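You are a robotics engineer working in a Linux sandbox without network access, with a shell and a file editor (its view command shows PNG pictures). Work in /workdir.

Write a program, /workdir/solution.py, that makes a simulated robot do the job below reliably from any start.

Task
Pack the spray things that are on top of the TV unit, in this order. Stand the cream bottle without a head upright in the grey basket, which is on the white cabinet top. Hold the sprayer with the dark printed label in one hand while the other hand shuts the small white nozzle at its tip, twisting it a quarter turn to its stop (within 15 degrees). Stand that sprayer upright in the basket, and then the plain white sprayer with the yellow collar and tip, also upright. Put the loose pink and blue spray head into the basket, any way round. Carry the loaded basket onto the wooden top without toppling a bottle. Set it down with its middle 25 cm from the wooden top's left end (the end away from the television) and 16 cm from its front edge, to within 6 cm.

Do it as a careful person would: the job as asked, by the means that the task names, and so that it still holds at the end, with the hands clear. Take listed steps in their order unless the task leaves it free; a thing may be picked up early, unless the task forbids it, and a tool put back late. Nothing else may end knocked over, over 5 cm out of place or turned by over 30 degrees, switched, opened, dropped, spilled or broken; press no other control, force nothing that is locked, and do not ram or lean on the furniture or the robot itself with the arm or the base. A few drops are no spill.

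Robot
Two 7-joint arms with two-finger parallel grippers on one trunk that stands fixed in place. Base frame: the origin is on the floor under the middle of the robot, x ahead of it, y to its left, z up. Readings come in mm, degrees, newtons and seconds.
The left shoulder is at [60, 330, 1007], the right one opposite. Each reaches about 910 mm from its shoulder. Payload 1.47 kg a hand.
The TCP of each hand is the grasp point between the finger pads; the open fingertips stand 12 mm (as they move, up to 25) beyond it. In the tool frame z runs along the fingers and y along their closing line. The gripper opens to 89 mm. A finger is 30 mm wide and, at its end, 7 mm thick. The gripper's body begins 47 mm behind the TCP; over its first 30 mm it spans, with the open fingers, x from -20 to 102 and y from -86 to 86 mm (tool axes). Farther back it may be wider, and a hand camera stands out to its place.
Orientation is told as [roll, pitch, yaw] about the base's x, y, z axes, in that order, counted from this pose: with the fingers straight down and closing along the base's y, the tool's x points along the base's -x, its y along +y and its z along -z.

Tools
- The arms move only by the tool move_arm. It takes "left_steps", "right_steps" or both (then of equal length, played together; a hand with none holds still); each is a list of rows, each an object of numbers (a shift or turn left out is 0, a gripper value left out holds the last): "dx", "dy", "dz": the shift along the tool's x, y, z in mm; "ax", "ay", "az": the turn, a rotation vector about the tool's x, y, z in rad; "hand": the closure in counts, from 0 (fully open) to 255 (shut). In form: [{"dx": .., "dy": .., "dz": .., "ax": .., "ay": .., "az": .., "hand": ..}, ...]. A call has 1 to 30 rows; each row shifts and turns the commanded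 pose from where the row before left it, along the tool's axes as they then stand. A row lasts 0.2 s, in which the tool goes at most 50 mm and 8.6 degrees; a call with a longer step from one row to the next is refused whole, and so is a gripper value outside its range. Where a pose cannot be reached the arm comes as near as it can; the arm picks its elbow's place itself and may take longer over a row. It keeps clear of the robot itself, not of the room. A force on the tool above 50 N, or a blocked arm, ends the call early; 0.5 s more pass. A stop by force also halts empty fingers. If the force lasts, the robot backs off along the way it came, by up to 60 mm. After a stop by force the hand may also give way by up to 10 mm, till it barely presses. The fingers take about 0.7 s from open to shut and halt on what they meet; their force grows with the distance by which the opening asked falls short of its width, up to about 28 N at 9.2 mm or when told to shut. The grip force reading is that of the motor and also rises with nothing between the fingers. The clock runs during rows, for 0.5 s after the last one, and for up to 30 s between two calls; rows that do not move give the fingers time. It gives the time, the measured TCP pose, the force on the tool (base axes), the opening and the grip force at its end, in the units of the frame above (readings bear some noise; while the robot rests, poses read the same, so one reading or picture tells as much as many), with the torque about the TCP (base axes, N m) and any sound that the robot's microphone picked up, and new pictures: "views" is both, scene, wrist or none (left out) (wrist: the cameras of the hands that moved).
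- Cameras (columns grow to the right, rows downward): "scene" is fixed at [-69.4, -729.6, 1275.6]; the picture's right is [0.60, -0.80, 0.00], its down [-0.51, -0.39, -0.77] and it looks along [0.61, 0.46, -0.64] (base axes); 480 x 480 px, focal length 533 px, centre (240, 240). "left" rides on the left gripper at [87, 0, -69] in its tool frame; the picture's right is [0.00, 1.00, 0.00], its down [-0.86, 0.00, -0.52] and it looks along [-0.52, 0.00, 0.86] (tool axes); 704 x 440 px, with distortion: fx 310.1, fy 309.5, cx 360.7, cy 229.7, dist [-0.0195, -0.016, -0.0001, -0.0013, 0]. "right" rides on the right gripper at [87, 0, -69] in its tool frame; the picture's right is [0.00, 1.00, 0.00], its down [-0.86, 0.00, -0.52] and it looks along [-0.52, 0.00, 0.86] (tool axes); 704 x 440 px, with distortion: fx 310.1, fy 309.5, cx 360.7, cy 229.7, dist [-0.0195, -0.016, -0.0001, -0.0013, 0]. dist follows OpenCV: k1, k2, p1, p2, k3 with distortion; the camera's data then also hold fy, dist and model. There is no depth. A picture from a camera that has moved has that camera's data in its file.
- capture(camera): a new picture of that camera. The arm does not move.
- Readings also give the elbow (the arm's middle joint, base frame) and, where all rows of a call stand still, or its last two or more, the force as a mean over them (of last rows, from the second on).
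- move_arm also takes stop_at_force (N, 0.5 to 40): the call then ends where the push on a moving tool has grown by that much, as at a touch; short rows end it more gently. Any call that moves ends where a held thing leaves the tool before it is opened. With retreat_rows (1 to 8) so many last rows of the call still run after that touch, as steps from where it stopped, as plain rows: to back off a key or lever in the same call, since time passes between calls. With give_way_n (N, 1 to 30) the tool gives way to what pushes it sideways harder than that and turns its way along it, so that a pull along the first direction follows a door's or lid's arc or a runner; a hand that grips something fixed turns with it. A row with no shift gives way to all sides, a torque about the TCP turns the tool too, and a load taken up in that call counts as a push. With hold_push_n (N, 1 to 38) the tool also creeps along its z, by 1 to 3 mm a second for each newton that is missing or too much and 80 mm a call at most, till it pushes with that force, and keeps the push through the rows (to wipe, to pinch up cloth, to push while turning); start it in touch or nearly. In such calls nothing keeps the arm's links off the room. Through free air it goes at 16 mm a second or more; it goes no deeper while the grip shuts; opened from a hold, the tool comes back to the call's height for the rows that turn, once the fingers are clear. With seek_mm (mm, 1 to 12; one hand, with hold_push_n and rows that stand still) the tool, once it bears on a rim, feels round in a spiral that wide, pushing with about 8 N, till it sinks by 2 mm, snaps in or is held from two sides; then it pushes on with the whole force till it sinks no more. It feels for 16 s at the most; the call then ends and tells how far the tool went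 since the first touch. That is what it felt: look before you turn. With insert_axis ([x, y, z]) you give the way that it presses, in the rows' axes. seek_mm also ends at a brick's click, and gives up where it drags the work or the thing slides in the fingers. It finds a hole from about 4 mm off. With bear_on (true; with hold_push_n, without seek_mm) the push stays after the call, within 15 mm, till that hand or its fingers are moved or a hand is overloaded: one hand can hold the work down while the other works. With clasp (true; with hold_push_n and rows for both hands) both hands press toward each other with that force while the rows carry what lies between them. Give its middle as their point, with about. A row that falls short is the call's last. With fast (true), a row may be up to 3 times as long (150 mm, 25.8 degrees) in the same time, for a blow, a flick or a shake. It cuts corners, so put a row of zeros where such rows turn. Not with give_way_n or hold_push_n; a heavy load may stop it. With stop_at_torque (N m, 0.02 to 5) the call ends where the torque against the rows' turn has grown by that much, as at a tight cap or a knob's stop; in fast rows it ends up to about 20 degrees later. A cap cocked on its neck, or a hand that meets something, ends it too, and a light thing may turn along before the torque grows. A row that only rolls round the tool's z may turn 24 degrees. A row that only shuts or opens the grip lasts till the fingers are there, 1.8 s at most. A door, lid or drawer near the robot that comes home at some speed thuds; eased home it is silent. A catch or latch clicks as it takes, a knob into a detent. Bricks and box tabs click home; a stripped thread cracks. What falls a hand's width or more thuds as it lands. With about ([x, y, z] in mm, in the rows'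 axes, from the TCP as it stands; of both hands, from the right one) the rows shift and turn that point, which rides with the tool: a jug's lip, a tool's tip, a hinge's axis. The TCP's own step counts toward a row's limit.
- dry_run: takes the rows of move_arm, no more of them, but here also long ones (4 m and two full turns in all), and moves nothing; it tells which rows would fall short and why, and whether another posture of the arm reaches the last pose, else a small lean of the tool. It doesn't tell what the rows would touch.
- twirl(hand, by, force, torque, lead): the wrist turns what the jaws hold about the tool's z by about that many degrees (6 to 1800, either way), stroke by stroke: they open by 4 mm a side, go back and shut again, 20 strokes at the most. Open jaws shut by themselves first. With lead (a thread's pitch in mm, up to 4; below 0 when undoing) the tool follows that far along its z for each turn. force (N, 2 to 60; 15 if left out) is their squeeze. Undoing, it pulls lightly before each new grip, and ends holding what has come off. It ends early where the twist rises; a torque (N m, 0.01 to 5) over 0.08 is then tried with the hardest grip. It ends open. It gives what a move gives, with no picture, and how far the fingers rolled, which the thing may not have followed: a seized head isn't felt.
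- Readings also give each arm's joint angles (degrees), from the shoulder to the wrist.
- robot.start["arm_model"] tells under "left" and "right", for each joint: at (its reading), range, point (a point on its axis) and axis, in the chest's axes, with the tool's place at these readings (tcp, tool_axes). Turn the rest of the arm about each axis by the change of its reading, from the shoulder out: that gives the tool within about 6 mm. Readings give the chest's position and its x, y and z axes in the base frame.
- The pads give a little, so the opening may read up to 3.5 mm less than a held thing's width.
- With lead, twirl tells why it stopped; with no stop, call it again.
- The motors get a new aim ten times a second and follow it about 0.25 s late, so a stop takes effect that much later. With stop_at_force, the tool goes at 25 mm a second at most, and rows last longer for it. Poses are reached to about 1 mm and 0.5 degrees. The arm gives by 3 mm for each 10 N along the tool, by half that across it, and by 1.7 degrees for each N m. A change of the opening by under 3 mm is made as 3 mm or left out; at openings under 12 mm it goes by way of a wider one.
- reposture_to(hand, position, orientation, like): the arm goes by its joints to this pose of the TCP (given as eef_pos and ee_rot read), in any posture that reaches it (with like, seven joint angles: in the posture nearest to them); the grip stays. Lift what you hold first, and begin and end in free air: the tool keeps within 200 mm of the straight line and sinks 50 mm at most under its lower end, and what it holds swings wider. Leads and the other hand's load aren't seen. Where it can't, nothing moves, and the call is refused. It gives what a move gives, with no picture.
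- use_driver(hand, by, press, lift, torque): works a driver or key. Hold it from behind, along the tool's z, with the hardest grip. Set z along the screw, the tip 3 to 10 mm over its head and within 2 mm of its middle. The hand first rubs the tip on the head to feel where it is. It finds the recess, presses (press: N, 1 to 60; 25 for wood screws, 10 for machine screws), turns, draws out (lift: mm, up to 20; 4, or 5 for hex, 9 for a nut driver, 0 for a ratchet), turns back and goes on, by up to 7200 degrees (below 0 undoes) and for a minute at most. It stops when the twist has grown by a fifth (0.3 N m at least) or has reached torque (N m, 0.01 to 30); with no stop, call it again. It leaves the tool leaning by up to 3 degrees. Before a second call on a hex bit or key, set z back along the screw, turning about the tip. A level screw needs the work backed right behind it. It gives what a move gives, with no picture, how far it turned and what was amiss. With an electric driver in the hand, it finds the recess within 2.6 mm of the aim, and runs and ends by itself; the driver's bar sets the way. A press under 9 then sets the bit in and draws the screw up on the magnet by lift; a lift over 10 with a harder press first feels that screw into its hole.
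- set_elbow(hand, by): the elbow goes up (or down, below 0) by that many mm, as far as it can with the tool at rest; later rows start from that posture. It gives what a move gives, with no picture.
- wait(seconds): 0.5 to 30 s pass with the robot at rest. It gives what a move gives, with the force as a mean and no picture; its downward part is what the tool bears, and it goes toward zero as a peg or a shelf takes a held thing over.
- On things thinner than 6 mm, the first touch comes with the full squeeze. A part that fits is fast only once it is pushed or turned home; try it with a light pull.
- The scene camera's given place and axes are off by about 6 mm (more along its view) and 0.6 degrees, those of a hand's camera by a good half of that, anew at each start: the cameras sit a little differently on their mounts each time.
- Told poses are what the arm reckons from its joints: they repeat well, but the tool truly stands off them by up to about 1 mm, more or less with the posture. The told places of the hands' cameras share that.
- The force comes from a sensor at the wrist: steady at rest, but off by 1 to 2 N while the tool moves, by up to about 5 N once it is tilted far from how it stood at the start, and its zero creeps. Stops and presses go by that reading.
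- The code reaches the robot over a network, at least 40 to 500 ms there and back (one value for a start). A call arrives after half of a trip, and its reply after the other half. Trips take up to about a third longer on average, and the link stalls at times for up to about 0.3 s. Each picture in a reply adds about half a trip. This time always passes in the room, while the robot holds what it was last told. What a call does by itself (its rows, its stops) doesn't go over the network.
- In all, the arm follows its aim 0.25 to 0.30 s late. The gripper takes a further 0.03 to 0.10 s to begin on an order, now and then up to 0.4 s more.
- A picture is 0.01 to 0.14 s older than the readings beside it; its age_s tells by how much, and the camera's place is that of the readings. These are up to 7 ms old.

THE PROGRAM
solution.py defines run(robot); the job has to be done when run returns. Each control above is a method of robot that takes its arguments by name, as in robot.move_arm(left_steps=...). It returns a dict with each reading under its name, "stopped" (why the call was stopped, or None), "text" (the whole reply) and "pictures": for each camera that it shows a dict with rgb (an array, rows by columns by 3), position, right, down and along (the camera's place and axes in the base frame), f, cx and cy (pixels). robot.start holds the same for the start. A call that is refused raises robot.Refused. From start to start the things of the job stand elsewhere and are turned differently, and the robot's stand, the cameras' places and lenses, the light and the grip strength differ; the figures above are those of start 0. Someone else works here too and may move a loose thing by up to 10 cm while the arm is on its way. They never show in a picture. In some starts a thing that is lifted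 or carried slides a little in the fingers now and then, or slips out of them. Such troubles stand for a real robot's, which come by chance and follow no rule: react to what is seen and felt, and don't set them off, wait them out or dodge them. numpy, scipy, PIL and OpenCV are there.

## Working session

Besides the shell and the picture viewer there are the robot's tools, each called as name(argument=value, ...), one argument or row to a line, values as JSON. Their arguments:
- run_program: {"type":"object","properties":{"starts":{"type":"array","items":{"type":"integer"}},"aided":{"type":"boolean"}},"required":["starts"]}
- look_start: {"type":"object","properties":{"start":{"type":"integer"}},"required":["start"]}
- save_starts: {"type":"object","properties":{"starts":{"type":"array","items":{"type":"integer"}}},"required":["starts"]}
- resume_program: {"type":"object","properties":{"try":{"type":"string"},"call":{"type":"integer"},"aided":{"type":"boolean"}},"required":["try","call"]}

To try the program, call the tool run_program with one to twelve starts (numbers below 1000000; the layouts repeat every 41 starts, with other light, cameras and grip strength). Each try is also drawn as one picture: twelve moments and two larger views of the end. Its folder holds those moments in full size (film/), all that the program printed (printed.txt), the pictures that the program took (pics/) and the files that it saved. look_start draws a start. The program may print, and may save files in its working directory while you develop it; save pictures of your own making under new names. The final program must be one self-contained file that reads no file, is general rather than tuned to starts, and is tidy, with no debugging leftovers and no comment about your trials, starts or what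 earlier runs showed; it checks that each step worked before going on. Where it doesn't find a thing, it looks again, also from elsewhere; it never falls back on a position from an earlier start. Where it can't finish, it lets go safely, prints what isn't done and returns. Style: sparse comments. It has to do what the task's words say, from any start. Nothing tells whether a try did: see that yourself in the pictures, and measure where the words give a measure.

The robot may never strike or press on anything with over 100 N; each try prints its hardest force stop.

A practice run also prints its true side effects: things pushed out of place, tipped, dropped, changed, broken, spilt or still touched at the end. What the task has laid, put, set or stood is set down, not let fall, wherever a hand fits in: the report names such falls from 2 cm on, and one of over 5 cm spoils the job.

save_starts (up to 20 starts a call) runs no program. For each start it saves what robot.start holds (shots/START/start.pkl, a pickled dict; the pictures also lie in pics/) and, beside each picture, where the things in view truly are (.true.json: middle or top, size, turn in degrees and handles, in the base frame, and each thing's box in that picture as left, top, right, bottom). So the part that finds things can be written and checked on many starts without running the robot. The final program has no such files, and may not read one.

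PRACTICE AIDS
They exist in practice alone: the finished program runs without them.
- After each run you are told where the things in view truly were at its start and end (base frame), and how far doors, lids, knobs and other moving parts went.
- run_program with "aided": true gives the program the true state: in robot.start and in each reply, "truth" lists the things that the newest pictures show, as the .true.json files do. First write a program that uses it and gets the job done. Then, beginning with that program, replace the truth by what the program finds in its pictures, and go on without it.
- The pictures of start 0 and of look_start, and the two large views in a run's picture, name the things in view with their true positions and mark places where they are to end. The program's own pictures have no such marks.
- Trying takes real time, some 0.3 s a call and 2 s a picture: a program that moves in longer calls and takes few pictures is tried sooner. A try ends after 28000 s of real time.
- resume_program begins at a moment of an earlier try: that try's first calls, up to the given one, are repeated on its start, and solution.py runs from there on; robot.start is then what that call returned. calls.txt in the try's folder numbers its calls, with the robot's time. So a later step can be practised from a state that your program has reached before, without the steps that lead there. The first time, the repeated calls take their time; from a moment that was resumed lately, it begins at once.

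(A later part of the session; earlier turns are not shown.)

```bash
cd /workdir && cat dev/q2_job.py
```

```text
# ---------------------------------------------------------------- the job

PACKING = (*BOTTLES, SPRAY_HEAD)
TRIES = 10


class Job:
    def __init__(self, robot):
        self.scene, readings = Scene(), dict(robot.start)
        self.arms = left, right = [Arm(robot, readings, self.scene, side) for side in ("left", "right")]
        left.other, right.other = right, left
        self.lookout = Lookout(self.scene, self.arms)
        self.grips, self.grip_used, self.lifted = all_grips(), None, []
        self.nozzle_turned, self.nozzle_shut = 0, False

    def holder(self):
        return next((arm for arm in self.arms if arm.load), None)

    def repeat(self, attempt, *arguments):
        """Repeats an attempt till it finds its work done."""
        self.lookout.doubts.clear()
        tries = 0
        while tries < TRIES:
            try:
                if attempt(*arguments):
                    return
                tries += 1
            except Mishap as mishap:
                print(f"Setback: {mishap}.")
                tries += mishap.tries
        raise Mishap("too many tries")

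    def pack(self, last):
        """Packs the next thing that is due, up to the given one."""
        self.lookout.find_all()
        if not self.holder():
            name = self.due(last)
            if name is None:
                return True
            self.pick(name, self.plan_pick(name))
        holder = self.holder()
        if self.needs_twist(holder.load.name) and self.grip_used is self.grips[LABELLED][0]:
            self.shut_nozzle(holder)
        self.set_down(holder)
        return False

    def due(self, last):
        """The first thing that is not packed yet, or else the bottle in the basket that leaves no room for it."""
        for name in PACKING[:PACKING.index(last) + 1]:
            self.lookout.find(name)
            if self.needs_twist(name) or not self.scene.packed(name):
                return name if np.isfinite(self.basket_places(name)[1]).any() else worst_seated(self.scene, name)
        return None

    def needs_twist(self, name):
        return name == LABELLED and not self.nozzle_shut

    def basket_places(self, name):
        if name == SPRAY_HEAD:
            return head_places(self.scene)
        return bottle_places(self.scene, name, self.arms[1].kinematics.shoulder)

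    def plan_pick(self, name):
        """A grip that serves to pack the thing, or else one to put it where it can be gripped better."""
        families = self.grips[name]
        ways = fitting = ways_to_take(self.arms, name, families)
        if self.needs_twist(name):
            fitting = [way for way in ways if way.arm.side == "right" and way.grips is families[0]]
        plan = plan_transfer(fitting, name, *self.basket_places(name))
        if plan.cost > 7:
            aside = plan_transfer(ways, name, *free_places(self.scene, name))
            aside.cost += 3 + 5 * self.lifted.count(name)
            plan = best_plan([plan, aside])
        if ways[0].cost.min() > 5 and name not in self.scene.contents():
            goals, cost = roomier_places(self.arms, name, families)
            shove = plan_carry(self.arms, self.grips[BASKET][0], goals) if cost + 2.5 < ways[0].cost.min() else Plan()
            if shove.cost < np.inf:
                self.move_basket(shove)
                self.scene.unsure.add(name)
                raise Mishap(f"the basket was in the way of {name}")
        if plan.cost == np.inf:
            self.lookout.seek(name)
            raise Mishap(f"no hand can reach {name}")
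        return plan

    def close_on(self, name, plan):
        """Goes to the planned grip, looking at the thing on the way, and shuts the hand on it."""
        arm, grips, planned = plan.arm, plan.grips, self.scene.poses[name]
        if not arm.other.load:
            arm.other.park()
        arm.grip(grips.opening)
        arm.travel(grips.stops(self.scene, name, planned, plan.index)[0], plan.posture)
        for stage in ("hover", "near"):
            self.lookout.confirm(name, arm.look())
            hover, near, halfway, tool, *rising = grips.stops(self.scene, name, self.scene.poses[name], plan.index, plan.sway)
            distance, angle = near.gap(grips.stops(self.scene, name, planned, plan.index)[1])
            way = [near, halfway, tool, *rising * (name != BASKET)]
            if distance > 30 or angle > 20 or not arm.can_pass(way, grips.spheres, (name,)):
                raise Mishap(f"{name} is not where it was")
            if stage == "near" or norm(hover.p - near.p) < 30:
                break
            arm.glide(near)
        arm.glide(near, halfway)
        touched = arm.glide(tool, step=6, stop_at_force=7)
        if not touched or arm.is_at(tool):
            arm.shut(yielding=bool(arm.other.load))
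            if max(0.45 * grips.width, grips.width - 9) < arm.opening < grips.width + 7:
                self.grip_used = grips
                return arm.take(name, grips.ways[plan.index])
        self.scene.unsure.add(name)
        self.withdraw(arm, grips.opening, near, hover)
        self.lookout.seek(name)
        raise Mishap(f"the hand did not close well on {name}")

    def withdraw(self, arm, opening, near, hover):
        arm.grip(opening)
        arm.glide(near, hover, step=25)

    def pick(self, name, plan):
        self.close_on(name, plan)
        self.lifted.append(name)
        arm = plan.arm
        arm.glide(*plan.grips.as_held(arm.load).stops(self.scene, name, arm.held, sway=plan.sway)[4::2], step=25)

    def plan_set_down(self, arm):
        name = arm.load.name
        plan = Plan() if self.needs_twist(name) else plan_placing(arm, self.grip_used, *self.basket_places(name))
        if plan.cost == np.inf:
            plan = plan_placing(arm, self.grip_used, *free_places(self.scene, name))
        if plan.cost == np.inf:
            raise Mishap(f"there is no place for {name}")
        return plan

    def set_down(self, arm):
        name, plan = arm.load.name, self.plan_set_down(arm)
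        above, basket = plan.grips.stops(self.scene, name, plan.goal)[-1], self.scene.poses[BASKET]
        arm.other.park()
        arm.travel(above, plan.posture)
        view = arm.look()
        self.lookout.check_hold(arm, [view])
        goal = plan.goal
        if self.scene.over_basket(goal.p):
            self.lookout.confirm(BASKET, view)
            goal = self.scene.poses[BASKET] @ basket.inverse @ goal
        stops = self.grip_used.as_held(arm.load).stops(self.scene, name, goal)
        hover, near, _, tool, *_, now_above = stops
        distance, angle = now_above.gap(above)
        if distance > 40 or angle > 12 or not arm.can_pass(stops[::-1], self.grip_used.spheres):
            raise Mishap(f"the place for {name} has changed")
        arm.glide(now_above)
        touched = arm.glide(tool.shifted(30 * UP), step=10, stop_at_force=3.5) \
            or arm.glide(tool.shifted(-26 * UP), step=3, stop_at_force=3)
        early = arm.pose.p[2] - tool.p[2]
        if early > 27 or not (touched or name == SPRAY_HEAD):
            arm.glide(now_above, step=25)
            self.scene.unsure.update([BASKET, *self.scene.contents()])
            raise Mishap(f"{name} did not come to rest where expected")
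        arm.unload()
        self.withdraw(arm, self.grip_used.opening, near.shifted(early * UP), hover.shifted(early * UP))

    def shut_nozzle(self, holder):
        helper = holder.other
        station, posture, roll, helper_posture = plan_twist(holder)
        holder.travel(station @ holder.load.hold.inverse, posture)
        helper.grip(32)
        helper.travel(holder.held @ nozzle_tool(roll, 60), helper_posture)
        for _ in range(3):
            self.lookout.check_hold(holder, [holder.look(), helper.look()])
            sprayer = holder.held
            helper.glide(sprayer @ nozzle_tool(roll, 60), sprayer @ nozzle_tool(roll, 20))
            try:
                if self.pinch_nozzle(helper, sprayer @ nozzle_tool(roll)):
                    self.twist(helper)
            finally:
                helper.grip(32)
                helper.glide(helper.pose.backed(60), step=20)
            holder.check_grip()
            if self.nozzle_shut:
                return helper.park()
            helper.glide(sprayer @ nozzle_tool(roll, 60))
        raise Mishap("the nozzle did not come to its stop")

    def pinch_nozzle(self, helper, tool):
        """Shuts the fingers on the nozzle; a wider grip is on the head behind it, a narrower one on its very tip."""
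        for _ in range(3):
            if helper.glide(tool, step=5, stop_at_force=6):
                return False
            helper.shut()
            if 13 < helper.opening < 16:
                return True
            tool = tool.backed(2.5 if helper.opening > 14.5 else -3)
            helper.grip(32)
        return False

    def twist(self, helper):
        """Turns the nozzle clockwise, yielding sideways, till the torque between the hands rises at its stop."""
        holder, step = helper.other, TWIST_STROKE / 11

        def between_hands(reading):
            return (holder.read(reading) - helper.read(reading)) / 2

        def torque():
            helper.call("wait", seconds=0.5)
            return between_hands("moment") @ helper.pose.R[:, 2]

        rest, felt = torque(), []
        for _ in range(11):
            push = between_hands("contact_force")
            give = -0.3 * (push - np.clip(push, -1.5, 1.5))
            helper.glide(helper.pose.shifted(np.clip(give, -2, 2)) @ Pose(np.zeros(3), yawed(step)))
            felt.append(torque() - rest)
            if helper.opening < 11 or holder.opening < 11:
                return
            self.nozzle_turned += step
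            if felt[-1] > (np.median(felt[:-1]) + 0.05 if len(felt) > 3 else 0.14):
                self.nozzle_shut = self.nozzle_turned > 80
                return

    def move_basket(self, plan):
        if plan.cost == np.inf:
            self.scene.unsure.add(BASKET)
            raise Mishap("no hand can carry the basket")
        carriers = []
        try:
            for part in filter(None, (plan, plan.partner)):
                self.close_on(BASKET, part)
                carriers.append(part.arm)
            start = self.scene.poses[BASKET]
            path = basket_path(self.scene, start, plan.goal)
            for arm in carriers:
                arm.load.hold = arm.pose.inverse @ start
            for poses, step in ((path[:1], 8), (path[1:], 14)):
                glide_together({arm: poses @ arm.load.hold.inverse for arm in carriers}, step)
        finally:
            self.lower(carriers, plan.grips)

    def lower(self, arms, grips):
        """Sets what these hands hold straight down and takes them away."""
        holders = [arm for arm in arms if arm.load]
        for _ in range(2 * bool(holders)):
            bottom = holders[0].held.apply(SHAPES[holders[0].load.name].corners)[:, 2].min()
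            down = (CABINET_TOP - 15 - bottom) * UP
            glide_together({arm: [arm.pose.shifted(down)] for arm in holders}, 3, stop_at_force=5)
        for arm in holders:
            arm.unload()
        for arm in arms:
            arm.grip(grips.opening)
        for arm in arms:
            near = arm.pose.backed(STANDOFF)
            arm.glide(near, near.shifted(max(ABOVE_THINGS + 25 - near.p[2], 0) * UP), step=25)

    def delivered(self):
        return BASKET in self.scene.poses and norm(self.scene.room.local(self.scene.poses[BASKET].p)[:2] - GOAL) < 45

    def deliver(self):
        scene = self.scene
        self.lookout.find_all()
        if self.delivered():
            return True
        grips, = self.grips[BASKET]
        plan = plan_carry(self.arms, grips, *delivery_places(scene))
        if plan.cost > 14 and scene.room.local(scene.poses[BASKET].p)[1] > 215:
            # The hands do not span the whole way with ease, so the basket first comes nearer along the cabinet.
            halfway = plan_carry(self.arms, grips, scene.room @ level(grid([80], [190], [0, 90, 180, 270]), CABINET_TOP), 6)
            plan = best_plan([plan, halfway])
        self.move_basket(plan)
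        return False

    def tidy_up(self):
        for arm in self.arms:
            try:
                if arm.load:
                    self.set_down(arm)
            except Mishap:
                self.lower([arm], self.grip_used)
            arm.park()

    def undone(self):
        known = set(self.scene.poses) - self.scene.unsure
        left = [f"packing {name}" for name in PACKING if name not in known or not self.scene.packed(name)]
        return left + ["shutting the nozzle"] * (not self.nozzle_shut) + ["carrying the basket"] * (not self.delivered())

    def work(self):
        """Does the steps in their order, and again where the last look finds one undone."""
        self.repeat(self.lookout.survey)
        for _ in range(4):
            for name in PACKING:
                self.repeat(self.pack, name)
            self.repeat(self.lookout.review)
            if all(self.scene.packed(name) for name in PACKING) and not self.delivered():
                self.repeat(self.deliver)
                self.repeat(self.lookout.review)
            if not self.undone():
                return


def run(robot):
    job = Job(robot)
    for stage in (job.work, job.tidy_up):
        try:
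            stage()
        except Mishap as mishap:
            print(f"Stopping: {mishap}.")
    left = job.undone()
    print("Not done: " + ", ".join(left) + "." if left else "All done.")
```

```bash
cd /workdir && cat dev/p7_arm.py dev/p8_plan.py
```

```text
# ---------------------------------------------------------------- arms

OPEN = 88.9
SIGHT = MOUNT.R @ unit([0, -0.12, 1])


@dataclass
class Load:
    name: str
    hold: Pose
    way: np.ndarray
    width: float
    spheres: np.ndarray


class Arm:
    def __init__(self, robot, readings, scene, side):
        self.robot, self.readings, self.scene, self.side = robot, readings, scene, side
        chest = Pose(readings["chest position"], np.array(readings["chest axes"]).T)
        self.kinematics = Kinematics(readings["arm_model"][side], chest)
        self.other = self.load = None
        self.mount_shift, self.finger_views = np.zeros(3), []
        self.refused = np.zeros((0, 7))

    def read(self, name):
        return np.array(self.readings[f"{self.side}_{name}"], float)

    @property
    def pose(self):
        return Pose(self.read("eef_pos"), Rotation.from_euler("xyz", self.read("ee_rot"), True).as_matrix() @ DOWNWARD)

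    @property
    def opening(self):
        return float(self.read("opening"))

    def call(self, control, **arguments):
        try:
            reply = getattr(self.robot, control)(**arguments)
        except self.robot.Refused as refusal:
            if "like" in arguments:
                self.refused = np.r_[self.refused, [arguments["like"]]]
            raise Mishap(f"the {self.side} arm was refused a move: {refusal}") from None
        self.readings.update(reply)
        return reply

    def links(self, q):
        """The tool's poses, and spheres round the forearm and wrist."""
        tool, points, axes = self.kinematics.forward(np.atleast_2d(q))
        wrist, forearm = points[:, 4:5], self.kinematics.sense * axes[:, 4:5]
        centres = np.concatenate([wrist - forearm * np.array([90, 170, 250, 330.0])[:, None], points[:, 3:4],
                                  wrist + axes[:, 5:6] * np.array([-40, 40.0])[:, None]], 1)
        return tool, np.concatenate([centres, np.full(centres.shape[:2] + (1,), 64.0)], -1)

    def body(self, q):
        tool, links = self.links(q)
        spheres = hand_spheres(self.opening)
        if self.load:
            spheres = np.r_[spheres, placed(self.load.hold, self.load.spheres)]
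        return tool, np.concatenate([placed(tool, spheres), links], 1)

    @property
    def bare_spheres(self):
        return np.r_[placed(self.pose, hand_spheres(self.opening)), self.links(self.read("joint angles"))[1][0]]

    def gap(self, q):
        tool, body = self.body(q)
        apart = past_spheres(body[..., :3], self.other.body(self.other.read("joint angles"))[1][0]) - body[..., 3]
        return tool, np.minimum(self.scene.gap(body), apart.min(1))

    def assess(self, stops, spheres, costs=0.0, skip=(), limit=120):
        """For each row of tool poses in stops, the cost of passing through them and the posture at the first."""
        costs = costs + np.zeros(len(stops[0]))
        for stop in stops:
            wrist = stop.backed(247).p
            costs[(norm(wrist - self.kinematics.shoulder) > 725) | (wrist[:, 0] < 200) | (stop.tilt < 100)] = np.inf
        chosen, gap = cheapest(costs, 8000), np.inf
        for stop in sorted(stops, key=lambda each: each.p[:, 2].mean()):
            gap = np.minimum(gap, self.scene.gap(placed(stop[chosen], spheres), skip))
            chosen, gap = chosen[gap > 0], gap[gap > 0]
        reach = np.max([norm(stop[chosen].backed(247).p - self.kinematics.shoulder) for stop in stops], 0)
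        costs[chosen] += crowding(gap)
        chosen = chosen[cheapest(costs[chosen] + 4 * ramp(reach, 630, 725) ** 2, limit)]
        total, postures = np.full(len(costs), np.inf), np.zeros((len(costs), 7))
        if len(chosen):
            q, strain = self.kinematics.postures(stops[0][chosen])
            postures[chosen], shunned = q, 10 * self.was_refused(q)
            for stop in stops:
                q, reached = self.kinematics.solve(stop[chosen], q, rounds=14)
                cramped = self.kinematics.strain(q) + crowding(self.scene.gap(self.links(q)[1]))
                strain = np.maximum(strain, np.where(reached, cramped, np.inf))
            total[chosen] = costs[chosen] + strain + shunned
        return total, postures

    def can_pass(self, stops, spheres, skip=()):
        """Whether the hand and the arm keep clear of all things on their way through these tool poses."""
        q = self.read("joint angles")[None]
        for stop in stops:
            q, reached = self.kinematics.solve(stack([stop]), q)
            if not reached[0] or min(self.scene.gap(placed(stop, spheres), skip), *self.scene.gap(self.links(q)[1])) < 0:
                return False
        return True

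    def was_refused(self, postures):
        return (cdist(postures, self.refused, "chebyshev") < 20).any(1)

    def effort(self, postures):
        return np.abs(postures - self.read("joint angles")).max(-1) / 120

    def leg_is_clear(self, start, end):
        shares = np.linspace(0, 1, 6 + int(np.abs(end - start).max() / 2.5))
        tool, gap = self.gap(start + shares[:, None] * (end - start))
        gone = np.r_[0, np.cumsum(norm(np.diff(tool.p, axis=0)))]
        needed = np.minimum(20, np.minimum(gap[0] + 0.1 * gone, gap[-1] + 0.1 * (gone[-1] - gone)) - 3)
        astray = norm(tool.p - (tool.p[0] + shares[:, None] * (tool.p[-1] - tool.p[0]))).max()
        tipped = angle_between(tool.R @ tool.R[0, 2], UP)
        return (gap >= needed).all() and astray < 160 and tool.p[:, 2].min() > tool.p[[0, -1], 2].min() - 40 \
            and (not self.load or tipped.max() < tipped[-1] + 25)

    def route(self, end):
        """Postures that lead to the given one with every leg clear of the room and the other arm."""
        start = self.read("joint angles")
        if self.leg_is_clear(start, end):
            return [end]
        ends = self.links([start, end])[0]
        share, rise, back, inward = grid([0, 0.25, 0.5, 0.75, 1], [10, 80, 170], [0, 90], [0, 90]).T[..., None]
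        seeds = start + share * (end - start)
        axes = self.links(seeds)[0].R
        places = ends.p[0] + share * (ends.p[1] - ends.p[0]) + rise * UP - back * axes[..., 2]
        places += inward * unit((self.kinematics.shoulder - places) * [1, 1, 0])
        vias, reached = self.kinematics.solve(Pose(places, axes), seeds, rest=np.zeros(7))
        usable = reached & (self.gap(vias)[1] > 20) & (self.kinematics.strain(vias) < 5) & ~self.was_refused(vias)
        nodes = np.r_[[start, end], vias[usable]]
        lengths = cdist(nodes, nodes) + 100
        while True:
            before = dijkstra(lengths, indices=1, return_predecessors=True)[1]
            if before[0] < 0:
                raise Mishap(f"the {self.side} arm has no clear way")
            path = [0]
            while path[-1] != 1:
                path.append(before[path[-1]])
            blocked = next((leg for leg in itertools.pairwise(path) if not self.leg_is_clear(*nodes[list(leg)])), None)
            if blocked is None:
                return nodes[path[1:]]
            lengths[blocked] = lengths[blocked[::-1]] = 0

    def travel(self, goal, posture):
        if norm(self.links(posture)[0].p[0] - goal.p) > 5:
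            raise Mishap(f"the {self.side} arm has no posture for its goal")
        distance, angle = self.pose.gap(goal)
        if distance < 35 and angle < 12 and self.effort(posture) < 0.17:
            return self.glide(goal)
        for _ in range(3):
            route = self.route(posture)
            for q, tool in zip(route, [*self.links(route)[0][:-1], goal]):
                angles = Rotation.from_matrix(tool.R @ DOWNWARD).as_euler("xyz", True)
                stopped = self.call("reposture_to", hand=self.side, position=tool.p.tolist(),
                                    orientation=angles.tolist(), like=q.tolist())["stopped"]
                self.check_grip()
                if stopped:
                    raise Mishap(f"the {self.side} arm was stopped: {stopped}")
                if self.effort(q) > 0.13:
                    break
            if self.is_at(goal):
                return None
        raise Mishap(f"the {self.side} arm did not arrive")

    def is_at(self, goal):
        distance, angle = self.pose.gap(goal)
        return distance < 6 and angle < 3

    def glide(self, *waypoints, step=35, **stops):
        """Moves the tool along straight lines; tells whether a touch ended the move."""
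        for remaining in (waypoints, waypoints[-1:]):
            if glide_together({self: remaining}, step, **stops):
                return True
            if self.is_at(waypoints[-1]):
                return False
        raise Mishap(f"the {self.side} arm fell short")

    def grip(self, opening):
        if abs(self.opening - opening) > 3:
            self.call("move_arm", **{f"{self.side}_steps": [{"hand": round(255 * (1 - opening / OPEN))}]})

    def shut(self, yielding=False):
        rows, options = ([{}] * 8, {"give_way_n": 3}) if yielding else ([], {})
        self.call("move_arm", **{f"{self.side}_steps": [{"hand": 255}, *rows]}, **options)

    @property
    def held(self):
        return self.pose @ self.load.hold

    def take(self, name, way):
        pose = self.scene.poses[name] if name == BASKET else self.scene.poses.pop(name)
        self.load = Load(name, self.pose.inverse @ pose, way, self.opening, padded(SHAPES[name].skin[::2], 2))

    def unload(self):
        name, pose = self.load.name, self.held
        if name != SPRAY_HEAD and pose.tilt < 20:
            ground = self.scene.surface(pose.p) if name == BASKET else self.scene.ground(pose.p)
            pose = level([*pose.p[:2], bearing(pose.R[:, 0])], ground)
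        self.scene.put(name, pose)
        self.scene.unsure.add(name)
        self.load = None

    def check_grip(self):
        if self.load and self.opening < min(0.45 * self.load.width, 8):
            name = self.load.name
            self.unload()
            raise Mishap(f"{name} slipped out of the {self.side} hand")

    def view(self, picture):
        plain = View(picture)
        if self.opening > OPEN - 0.5 and len(self.finger_views) < 3:
            self.finger_views.append(plain)
            self.mount_shift = mount_error(self.finger_views)
        told = plain.pose @ MOUNT.inverse
        half, tip = self.opening / 2, fingertip(self.opening)
        finger = np.array([(x, y, z) for x in (-18, 19) for y, z in (
            (half - 2, tip + 2), (half + 11, tip + 2), (half + 22, -25), (half + 45, -50), (half - 8, -50))])
        view = View(picture, self.mount_shift, [told.apply(finger), told.apply(finger * [1, -1, 1])])
        view.blockers = self.other.bare_spheres
        return view

    def look(self):
        return self.view(self.call("capture", camera=self.side)["pictures"][self.side])

    def viewpoint(self, target, distance, earlier, skip, slant):
        """The cost, pose and posture for a look at a point, from another side than the earlier views."""
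        heading = bearing(target - self.kinematics.shoulder)
        rows = grid(heading + np.arange(-75, 76, 25), [0, 15, 30, 45, 60], [0, 90, 180, 270], [0, 30, 70, 130])
        axes = aim(*rows.T[:3])
        sight = axes @ SIGHT
        eyes = target - (distance + rows[:, 3:]) * sight
        costs = ((angle_between(sight, -UP) - slant) / 24) ** 2 + norm(eyes - self.pose.at(MOUNT.p)) / 600
        costs += rows[:, 3] / 100
        around = target + grid([-30, 0, 30], [-30, 0, 30], [8])
        costs += 5 * self.scene.hides(eyes[:, None], around, skip).mean(1)
        for view in earlier:
            costs += 4 * (1 - ramp(angle_between(sight, target - view.pose.p), 10, 35))
        tools = Pose(eyes - axes @ MOUNT.p, axes)
        costs, postures = self.assess([tools], hand_spheres(OPEN) + [0, 0, 0, 15], costs, limit=40)
        best = np.argmin(costs + self.effort(postures))
        return costs[best] + self.effort(postures[best]), tools[best], postures[best]

    def rise(self):
        """Takes a hand that is down among the things straight up."""
        lacking = ABOVE_THINGS - self.pose.backed(-25).p[2]
        if lacking > 15:
            self.glide(self.pose.shifted(lacking * UP))

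    def park(self):
        """Takes the hand out of the way, high on its own side; a load keeps its tilt."""
        side = np.sign(self.kinematics.shoulder[1])
        if self.pose.p[2] > 850 and side * self.pose.backed(247).p[1] > 370 and side * self.pose.p[1] > 330:
            return
        self.rise()
        axes = self.pose.R if self.load else aim(0, 10, 180)
        yaw, ahead = grid(np.arange(-90, 91, 15), [0, 50]).T
        axes = yawed(yaw) @ axes
        homes = Pose(np.c_[350 + ahead, 0 * yaw + 410 * side, 0 * yaw] + 247 * axes[..., 2], axes)
        homes = homes.shifted((860 - homes.p[:, 2:]) * UP)
        costs, postures = self.assess([homes], hand_spheres(OPEN), (np.abs(homes.p[:, 1] - 415 * side) + ahead) / 40)
        best = np.argmin(costs + self.effort(postures))
        self.travel(homes[best], postures[best])


def glide_together(ways, step, **stops):
    """Moves the tools of one or both arms in step through their waypoints; tells whether a touch ended the move."""
    rows = {f"{arm.side}_steps": [] for arm in ways}
    for legs in zip(*(itertools.pairwise([arm.pose, *waypoints]) for arm, waypoints in ways.items())):
        count = max(1, int(np.ceil(np.max([np.divide(start.gap(end), [step, 8]) for start, end in legs]))))
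        for steps, (start, end) in zip(rows.values(), legs):
            poses = start.toward(end, np.arange(count + 1) / count)
            for change in poses[:-1].inverse @ poses[1:]:
                steps.append(dict(zip(("dx", "dy", "dz", "ax", "ay", "az"), np.r_[change.p, spin(change.R)].tolist())))
    leader = next(iter(ways))
    for first in range(0, len(steps), 30):
        stopped = leader.call("move_arm", **{key: each[first:first + 30] for key, each in rows.items()}, **stops)["stopped"]
        for arm in ways:
            arm.check_grip()
        if stopped and not stops:
            raise Mishap(f"a move was stopped: {stopped}")
        if stopped:
            return True
    return False


# ---------------------------------------------------------------- planning

STANDOFF = 75
SLOTS = np.array([[-85, 42, 0], [0, -42, 0], [85, 42, 0]])
TWIST_STROKE = 115
GOAL = np.array([160.0, -245.0])


class Grips:
    """Tool poses on a shape that close to one width, each with the way in that leaves the shape untouched."""

    def __init__(self, shape, tools, costs, width, opening, ways=None):
        ways = tools.R[..., 2] if ways is None else ways
        self.width, self.opening, self.spheres = width, opening, hand_spheres(opening, width)
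        gap = np.min([(shape.distance(tools.shifted(-back * ways).apply(self.spheres[:, :3])) - self.spheres[:, 3]).min(1)
                      for back in range(0, STANDOFF, 12)], 0)
        shut = placed(tools, hand_spheres(width + 4))
        costs = costs + crowding(gap, 1.5, 8)
        free = np.isfinite(costs) & ((shape.distance(shut[..., :3]) - shut[..., 3]).min(1) > -2.5)
< truncated lines 309-374 >
...48, 0),
            pinches(np.tile([41, 0, 82], (2000, 1)), UP, (4, 12), 16, 36, 1),
            pinches(rng.uniform([-20, -10, 66], [0, 10, 66], (3000, 3)), UP, (4, 12), 55, 78, 1.5)]


def rim_grips():
    straight = (np.abs(Basket.outward).max(1) > 0.999) & (Basket.rim[:, 2] < RIM_HEIGHT + 1) | \
        (np.abs(Basket.rim[:, 1]) < 10)
    index, flip, lean, depth = grid(np.flatnonzero(straight), [-1, 1], [-30, -15, 0, 15, 30], [38, 50]).T
    rim, outward = Basket.rim[index.astype(int)], Basket.outward[index.astype(int)]
    down = unit(-UP - FLARE * outward)
    across = unit(outward - FLARE * UP) * flip[:, None]
    axes = np.stack([np.cross(across, down), across, down], -1) @ turn([0, 1, 0], lean)
    tools = Pose(rim - 4 * outward, axes).backed(fingertip(3) - depth)
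    return Grips(Basket, tools, (lean / 30) ** 2 + (50 - depth) / 15, 3.2, 30)


def all_grips():
    sprayer = [barrel_grips(), neck_grips(SPRAYER)]
    return {CREAM: [neck_grips(BOTTLE)], LABELLED: sprayer, PLAIN: sprayer, SPRAY_HEAD: head_grips(),
            BASKET: [rim_grips()]}


def settled(scene, name, poses):
    """The poses raised or lowered till the thing touches the ground, and the cost of lowering it there."""
    shape = SHAPES[name]
    lowest = poses.apply(shape.corners)[..., 2].min(-1)
    poses = poses.shifted((scene.ground(poses.p) - lowest)[:, None] * UP)
    gap = np.min([scene.gap(placed(poses.shifted(rise * UP), padded(shape.skin, 0)), (name, "wood", "cabinet"))
                  for rise in (0, 45, 90, 135)], 0)
    return poses, crowding(gap, 2, 10)


def bottle_places(scene, name, shoulder):
    """Upright poses in the basket. Three bottles stand in a zigzag that leaves the middle of the near side free."""
    basket = scene.poses[BASKET]
    inside = basket.local(np.array([scene.poses[each].p for each in scene.contents() if each in BOTTLES and each != name]
                                   ).reshape(-1, 3)) * [1, 1, 0]
    spots = grid(np.linspace(-85, 85, 13), np.linspace(-42, 42, 7), [0])
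    costs = np.full(len(spots), np.inf)
    for slots in (SLOTS, -SLOTS):
        free = slots[cdist(slots, inside).min(1, initial=FAR) > 100]
        pattern = 6 * abs(3 - len(inside) - len(free)) + 3 * (basket.R @ slots.sum(0) @ [1, 0.6, 0] > 0)
        for slot in free:
            nearness = (norm(basket.apply(free) - shoulder).max() - norm(basket.at(slot) - shoulder)) / 50
            costs = np.minimum(costs, pattern + nearness + norm(spots - slot) / 10)
    costs = np.where(cdist(spots, inside).min(1, initial=FAR) > 97, np.minimum(costs, 20), np.inf)
    index, yaw = grid(cheapest(costs, 8), np.arange(0, 360, 15)).T
    poses, extra = settled(scene, name, Pose(basket.apply(spots[index.astype(int)]), yawed(yaw)))
    return poses, costs[index.astype(int)] + extra


def worst_seated(scene, newcomer):
    """The bottle in the basket that has toppled or is farthest from its slot; the newcomer if there is none."""
    names = [name for name in scene.contents() if name in BOTTLES and name != newcomer]
    if not names:
        return newcomer
    inside = scene.poses[BASKET].local(np.array([scene.poses[name].p for name in names]))
    misses = min((cdist(inside, slots).min(1) for slots in (SLOTS, -SLOTS)), key=np.sum)
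    return names[np.argmax(misses + [FAR * (not scene.packed(name)) for name in names])]


def bottle_attitudes(name):
    """Turns of a bottle and what each costs: upright, or lying so that it can be stood up with the next grip."""
    upright = yawed(np.arange(0, 360, 15))
    heading, roll = grid([105, 130, 155], np.arange(0, 360, 15) if name == CREAM else [90, 270]).T
    lying = yawed(heading) @ turn([0, 1, 0], 90 if name == CREAM else 98) @ yawed(roll)
    costs = angle_between(upright[..., 0], [0, 1, 0]) / 60 * (name != CREAM)
    return np.r_[upright, lying], np.r_[costs, np.full(len(lying), 10)]


def head_attitudes():
    """Turns of the loose head with its tube up, slanting or level, and what each costs."""
    rows = np.r_[grid([0], [0], np.arange(0, 360, 30)), grid(np.arange(0, 360, 45), [25, 50], np.arange(0, 360, 45)),
                 grid(np.arange(0, 360, 20), [88], [0, 90, 180, 270])]
    return aim(rows[:, 0], rows[:, 1], rows[:, 2]), np.minimum(rows[:, 1], 50) / 40


def head_places(scene):
    """Poses of the loose head in the roomiest corners of the basket, best where its tube does not lean outward."""
    basket = scene.poses[BASKET]
    floor = basket.apply(grid(np.arange(-110, 111, 10), np.arange(-70, 71, 10), [30]))
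    spots = peaks(floor, scene.distance(floor, (SPRAY_HEAD, "wood", "cabinet")), [35, 35, 1], 4)
    axes, costs = head_attitudes()
    spot, turned = grid(range(len(spots)), range(len(axes))).astype(int).T
    poses = Pose(spots[spot] - axes[turned] @ [5, 0, 60], axes[turned])
    inside = scene.over_basket(poses.p, 30)
    poses, extra = settled(scene, SPRAY_HEAD, poses[inside])
    return poses, costs[turned[inside]] + extra + 4 * ramp(past_rim(basket.local(poses.at(TUBE[-1]))), -35, 15)


def free_places(scene, name):
    """Poses on the wooden top where a thing can rest to be gripped anew, best where both hands get at it."""
    spots = scene.room.apply(grid([70, 110, 150, 190], np.arange(-70, -500, -40), [WOOD_TOP + 60]))
    room = scene.distance(spots, (name, "wood", "cabinet"))
    costs = 4 * (1 - ramp(room, 50, 120)) + norm(np.abs(spots[:, :2]) + [0, 330]) / 100
    chosen = peaks(np.c_[spots, costs - costs.min()], -costs, [50, 50, 1, FAR], 3)
    axes, costs = head_attitudes() if name == SPRAY_HEAD else bottle_attitudes(name)
    spot, turned = grid(range(len(chosen)), range(len(axes))).astype(int).T
    poses, extra = settled(scene, name, Pose(chosen[spot, :3], axes[turned]))
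    return poses, chosen[spot, 3] + costs[turned] + extra


@dataclass
class Plan:
    cost: float = np.inf
    arm: Arm = None
    grips: Grips = None
    index: int = 0
    goal: Pose = None
    posture: np.ndarray = None
    sway: np.ndarray = 0
    partner: "Plan" = None


def best_plan(plans):
    return min(plans, key=lambda plan: plan.cost, default=Plan())


def way_up(scene, name, sway):
    """Spheres on a thing's skin at several stages of being lifted."""
    stages = [scene.poses[name].shifted(min(rise / 40, 1) * sway + rise * UP) for rise in (20, 40, 70, 100, 140, 180)]
    return placed(stack(stages), padded(SHAPES[name].skin, 0)).reshape(-1, 4)


def ways_to_take(arms, name, families, skip=()):
    """For each arm and kind of grip, a plan that holds the costs and postures of all its grips."""
    scene, skip = arms[0].scene, (name, *skip)
    sways = np.r_[[np.zeros(3)], *(size * yawed(np.arange(0, 360, 45))[..., 0] for size in (12, 25, 50))]
    gaps = [scene.gap(way_up(scene, name, sway), (*skip, "wood", "cabinet")) for sway in sways]
    k = np.argmax(np.minimum(gaps, 35) - norm(sways) / 20)
    plans = []
    for arm, grips in itertools.product(arms, families):
        index = np.arange(len(grips.tools))
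        stops = grips.stops(scene, name, scene.poses[name], index, sways[k])
        costs, postures = arm.assess(stops, grips.spheres, grips.costs + 8 * (1 - ramp(gaps[k], -4, 4)), skip)
        plans.append(Plan(costs + arm.effort(postures) / 2, arm, grips, index, None, postures, sways[k]))
    return sorted(plans, key=lambda plan: plan.cost.min())


def plan_transfer(ways, name, goals, goal_costs):
    """The best way to take a thing that also serves to set it down at one of the goals."""
    best = Plan()
    for way in ways:
        index, goal = grid(cheapest(way.cost, 40), cheapest(goal_costs, 300)).astype(int).T
        if len(index) and way.cost.min() + goal_costs.min() < best.cost:
            stops = way.grips.stops(way.arm.scene, name, goals[goal], index)[::-1]
            total, _ = way.arm.assess(stops, way.grips.spheres, way.cost[index] + goal_costs[goal], (name,))
            k = np.argmin(total)
            if total[k] < best.cost:
                best = Plan(total[k], way.arm, way.grips, index[k], goals[goal[k]], way.posture[index[k]], way.sway)
    return best


def plan_placing(arm, grips, goals, goal_costs):
    usable = cheapest(goal_costs, 300)
    if not len(usable):
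        return Plan()
    grips = grips.as_held(arm.load)
    stops = grips.stops(arm.scene, arm.load.name, goals[usable])[::-1]
    costs, postures = arm.assess(stops, grips.spheres, goal_costs[usable])
    k = np.argmin(costs + arm.effort(postures) / 2)
    return Plan(costs[k], arm, grips, 0, goals[usable[k]], postures[k])


def nozzle_tool(roll, back=0.0):
    """The pose on a sprayer of the tool whose fingertips pinch the nozzle."""
    axes = aim(180, angle_between(NOZZLE_AXIS, UP), 180) @ yawed(roll)
    return Pose(NOZZLE, axes).backed(fingertip(14.5) - 5 + back)


def plan_twist(holder):
    """Where one hand holds the sprayer, and how the other is rolled when it begins to twist."""
    scene, helper, hold = holder.scene, holder.other, holder.load.hold
    side = np.sign(helper.kinematics.shoulder[1])
    stations = scene.room @ level(grid([30, 80, 130], [-60, -140, -220], side * np.array([50, 70, 90, 110])), WOOD_TOP + 45)
    costs = crowding(scene.gap(placed(stations, holder.load.spheres)), 15, 35)
    costs, postures = holder.assess([stations @ hold.inverse], hand_spheres(holder.opening), costs)
    rolls, hand = np.arange(-180, 180, 15), hand_spheres(32, 14.5)
    own, turning = placed(hold.inverse, hand_spheres(holder.opening)), []
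    for roll in rolls:
        swept = placed(nozzle_tool(roll + np.linspace(0, TWIST_STROKE, 9)), hand).reshape(-1, 4)
        turning.append((past_spheres(swept[:, :3], own) - swept[:, 3]).min())
    station, roll = grid(range(len(stations)), range(len(rolls))).astype(int).T
    stops = [stations[station] @ nozzle_tool(rolls[roll] + by, back)
             for by, back in ((0, 60), (0, 0), (TWIST_STROKE / 2, 0), (TWIST_STROKE, 0), (TWIST_STROKE, 60))]
    total, second = helper.assess(stops, hand, costs[station] + crowding(np.array(turning), 1, 15)[roll], limit=250)
    k = np.argmin(total)
    if not np.isfinite(total[k]):
        raise Mishap("the hands cannot meet at the nozzle")
    return stations[station[k]], postures[station[k]], rolls[roll[k]], second[k]


def basket_path(scene, start, goal):
    """Level poses of the basket from where it stands to a goal, just above the tops and clear of the wall."""
    first, last = scene.room.inverse @ start, scene.room.inverse @ goal
    share = np.linspace(0, 1, 13)
    yaws = bearing(first.R[:, 0]) + wrap(bearing(last.R[:, 0]) - bearing(first.R[:, 0])) * ramp(share, 0.2, 0.9)
    places = first.p + ramp(share, 0.1, 1)[:, None] * (last.p - first.p)
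    places[:, 2] = max(first.p[2], last.p[2]) + 24
    deepest = WALL - 35 - (Basket.rim @ yawed(yaws)[:, 0].T).max(0)
    places[1:-1, 0] = np.minimum(places[1:-1, 0], deepest[1:-1])
    return scene.room @ Pose(places, yawed(yaws))


def roomier_places(arms, name, families):
    """Poses of the basket on the cabinet that leave a hand room to take a thing, and what taking it then costs."""
    scene = arms[0].scene
    basket, riders = scene.poses[BASKET], (BASKET, *scene.contents())
    yaw = bearing((scene.room.inverse @ basket).R[:, 0])
    rows = grid([30, 60, 95], np.arange(140, 400, 25), yaw + np.arange(-90, 91, 15))
    goals = scene.room @ level(rows, CABINET_TOP)
    free = scene.gap(placed(goals, padded(Basket.skin, 0)), (*riders, "cabinet")) > 12
    goals, rows = goals[free], rows[free]
    others = [each for each in (*scene.poses, *scene.furniture) if each not in riders]
    ways, costs = ways_to_take(arms, name, families, riders), np.full(len(goals), np.inf)
    for way in ways[:3]:
        for k in cheapest(way.cost, 24)[::3]:
            stops = stack(way.grips.stops(scene, name, scene.poses[name], k, way.sway))
            swept = np.r_[placed(stops, way.grips.spheres).reshape(-1, 4), way_up(scene, name, way.sway)[::3]]
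            costs = np.minimum(costs, way.cost[k] + crowding(scene.gap(placed(basket @ goals.inverse, swept), others), 8, 30))
    distance, angle = basket.gap(goals)
    order = cheapest(costs + distance / 150 + angle / 60 + np.maximum(60 - rows[:, 0], 0) / 40, 3)
    return goals[order], costs[order].max(initial=0) if len(order) else np.inf


def delivery_places(scene):
    """Poses of the basket at its goal, drawn forward as far as each needs to keep off the wall, and their costs."""
    yaws = np.array([0, 75, 90, 105, 180, 255, 270, 285])
    depths = np.minimum(GOAL[0], WALL - 17 - (Basket.rim @ yawed(yaws)[:, 0].T).max(0))
    return scene.room @ level(np.c_[depths, 0 * yaws + GOAL[1], yaws], WOOD_TOP), (GOAL[0] - depths) / 15


def plan_carry(arms, grips, goals, goal_costs=0.0):
    """The best grips on the rim with which both hands, or if need be one, can carry the basket to one of the goals."""
    scene, plans = arms[0].scene, []
    start, riders = scene.poses[BASKET], (BASKET, *scene.contents())
    index, levers = np.arange(len(grips.tools)), grips.tools.p[:, :2]
    hover, near, _, tools = grips.stops(scene, BASKET, start, index)[:4]
    costs = grips.costs + crowding(np.min([scene.gap(placed(stop, grips.spheres), (BASKET,)) for stop in (
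        hover, near, tools.backed(50), tools.backed(25), tools)], 0))
    goal_costs = goal_costs + start.gap(goals)[1] / 60
    for k in cheapest(goal_costs, 4):
        goal, path = goals[k], basket_path(scene, start, goals[k])
        passing = scene.gap(placed(path[2:], padded(Basket.skin, 0)), (*riders, SPRAY_HEAD, "wood", "cabinet")).min()
        extra = goal_costs[k] + crowding(passing, 3, 15)
        stops = [hover, tools, *(pose @ grips.tools for pose in path[::2]), *grips.stops(scene, BASKET, goal, index)[3::-3]]
        options = [arm.assess(stops, grips.spheres, costs + extra / 2, riders, limit=160) for arm in arms]
        for arm, (total, postures) in zip(arms, options):
            alone = total + extra / 2 + norm(levers) / 12 + 4
            plans.append(Plan(alone.min(), arm, grips, alone.argmin(), goal, postures[alone.argmin()]))
        left, right = grid(*(cheapest(total, 160) for total, _ in options)).astype(int).T
        paired = options[0][0][left] + options[1][0][right] + norm(levers[left] + levers[right]) / 50
        for stop in stops:
            paired[stop.backed(247).p[left, 1] - stop.backed(247).p[right, 1] < 220] = np.inf
        for pair in cheapest(paired, 60):
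            hands = placed(grips.tools[[left[pair], right[pair]]], grips.spheres)
            if (past_spheres(hands[0, :, :3], hands[1]) - hands[0, :, 3]).min() > 45:
                first, second = (Plan(paired[pair], arm, grips, i, goal, postures[i])
                                 for arm, i, (_, postures) in zip(arms, (left[pair], right[pair]), options))
                first.partner = second
                plans.append(first)
                break
    return best_plan(plans)
```

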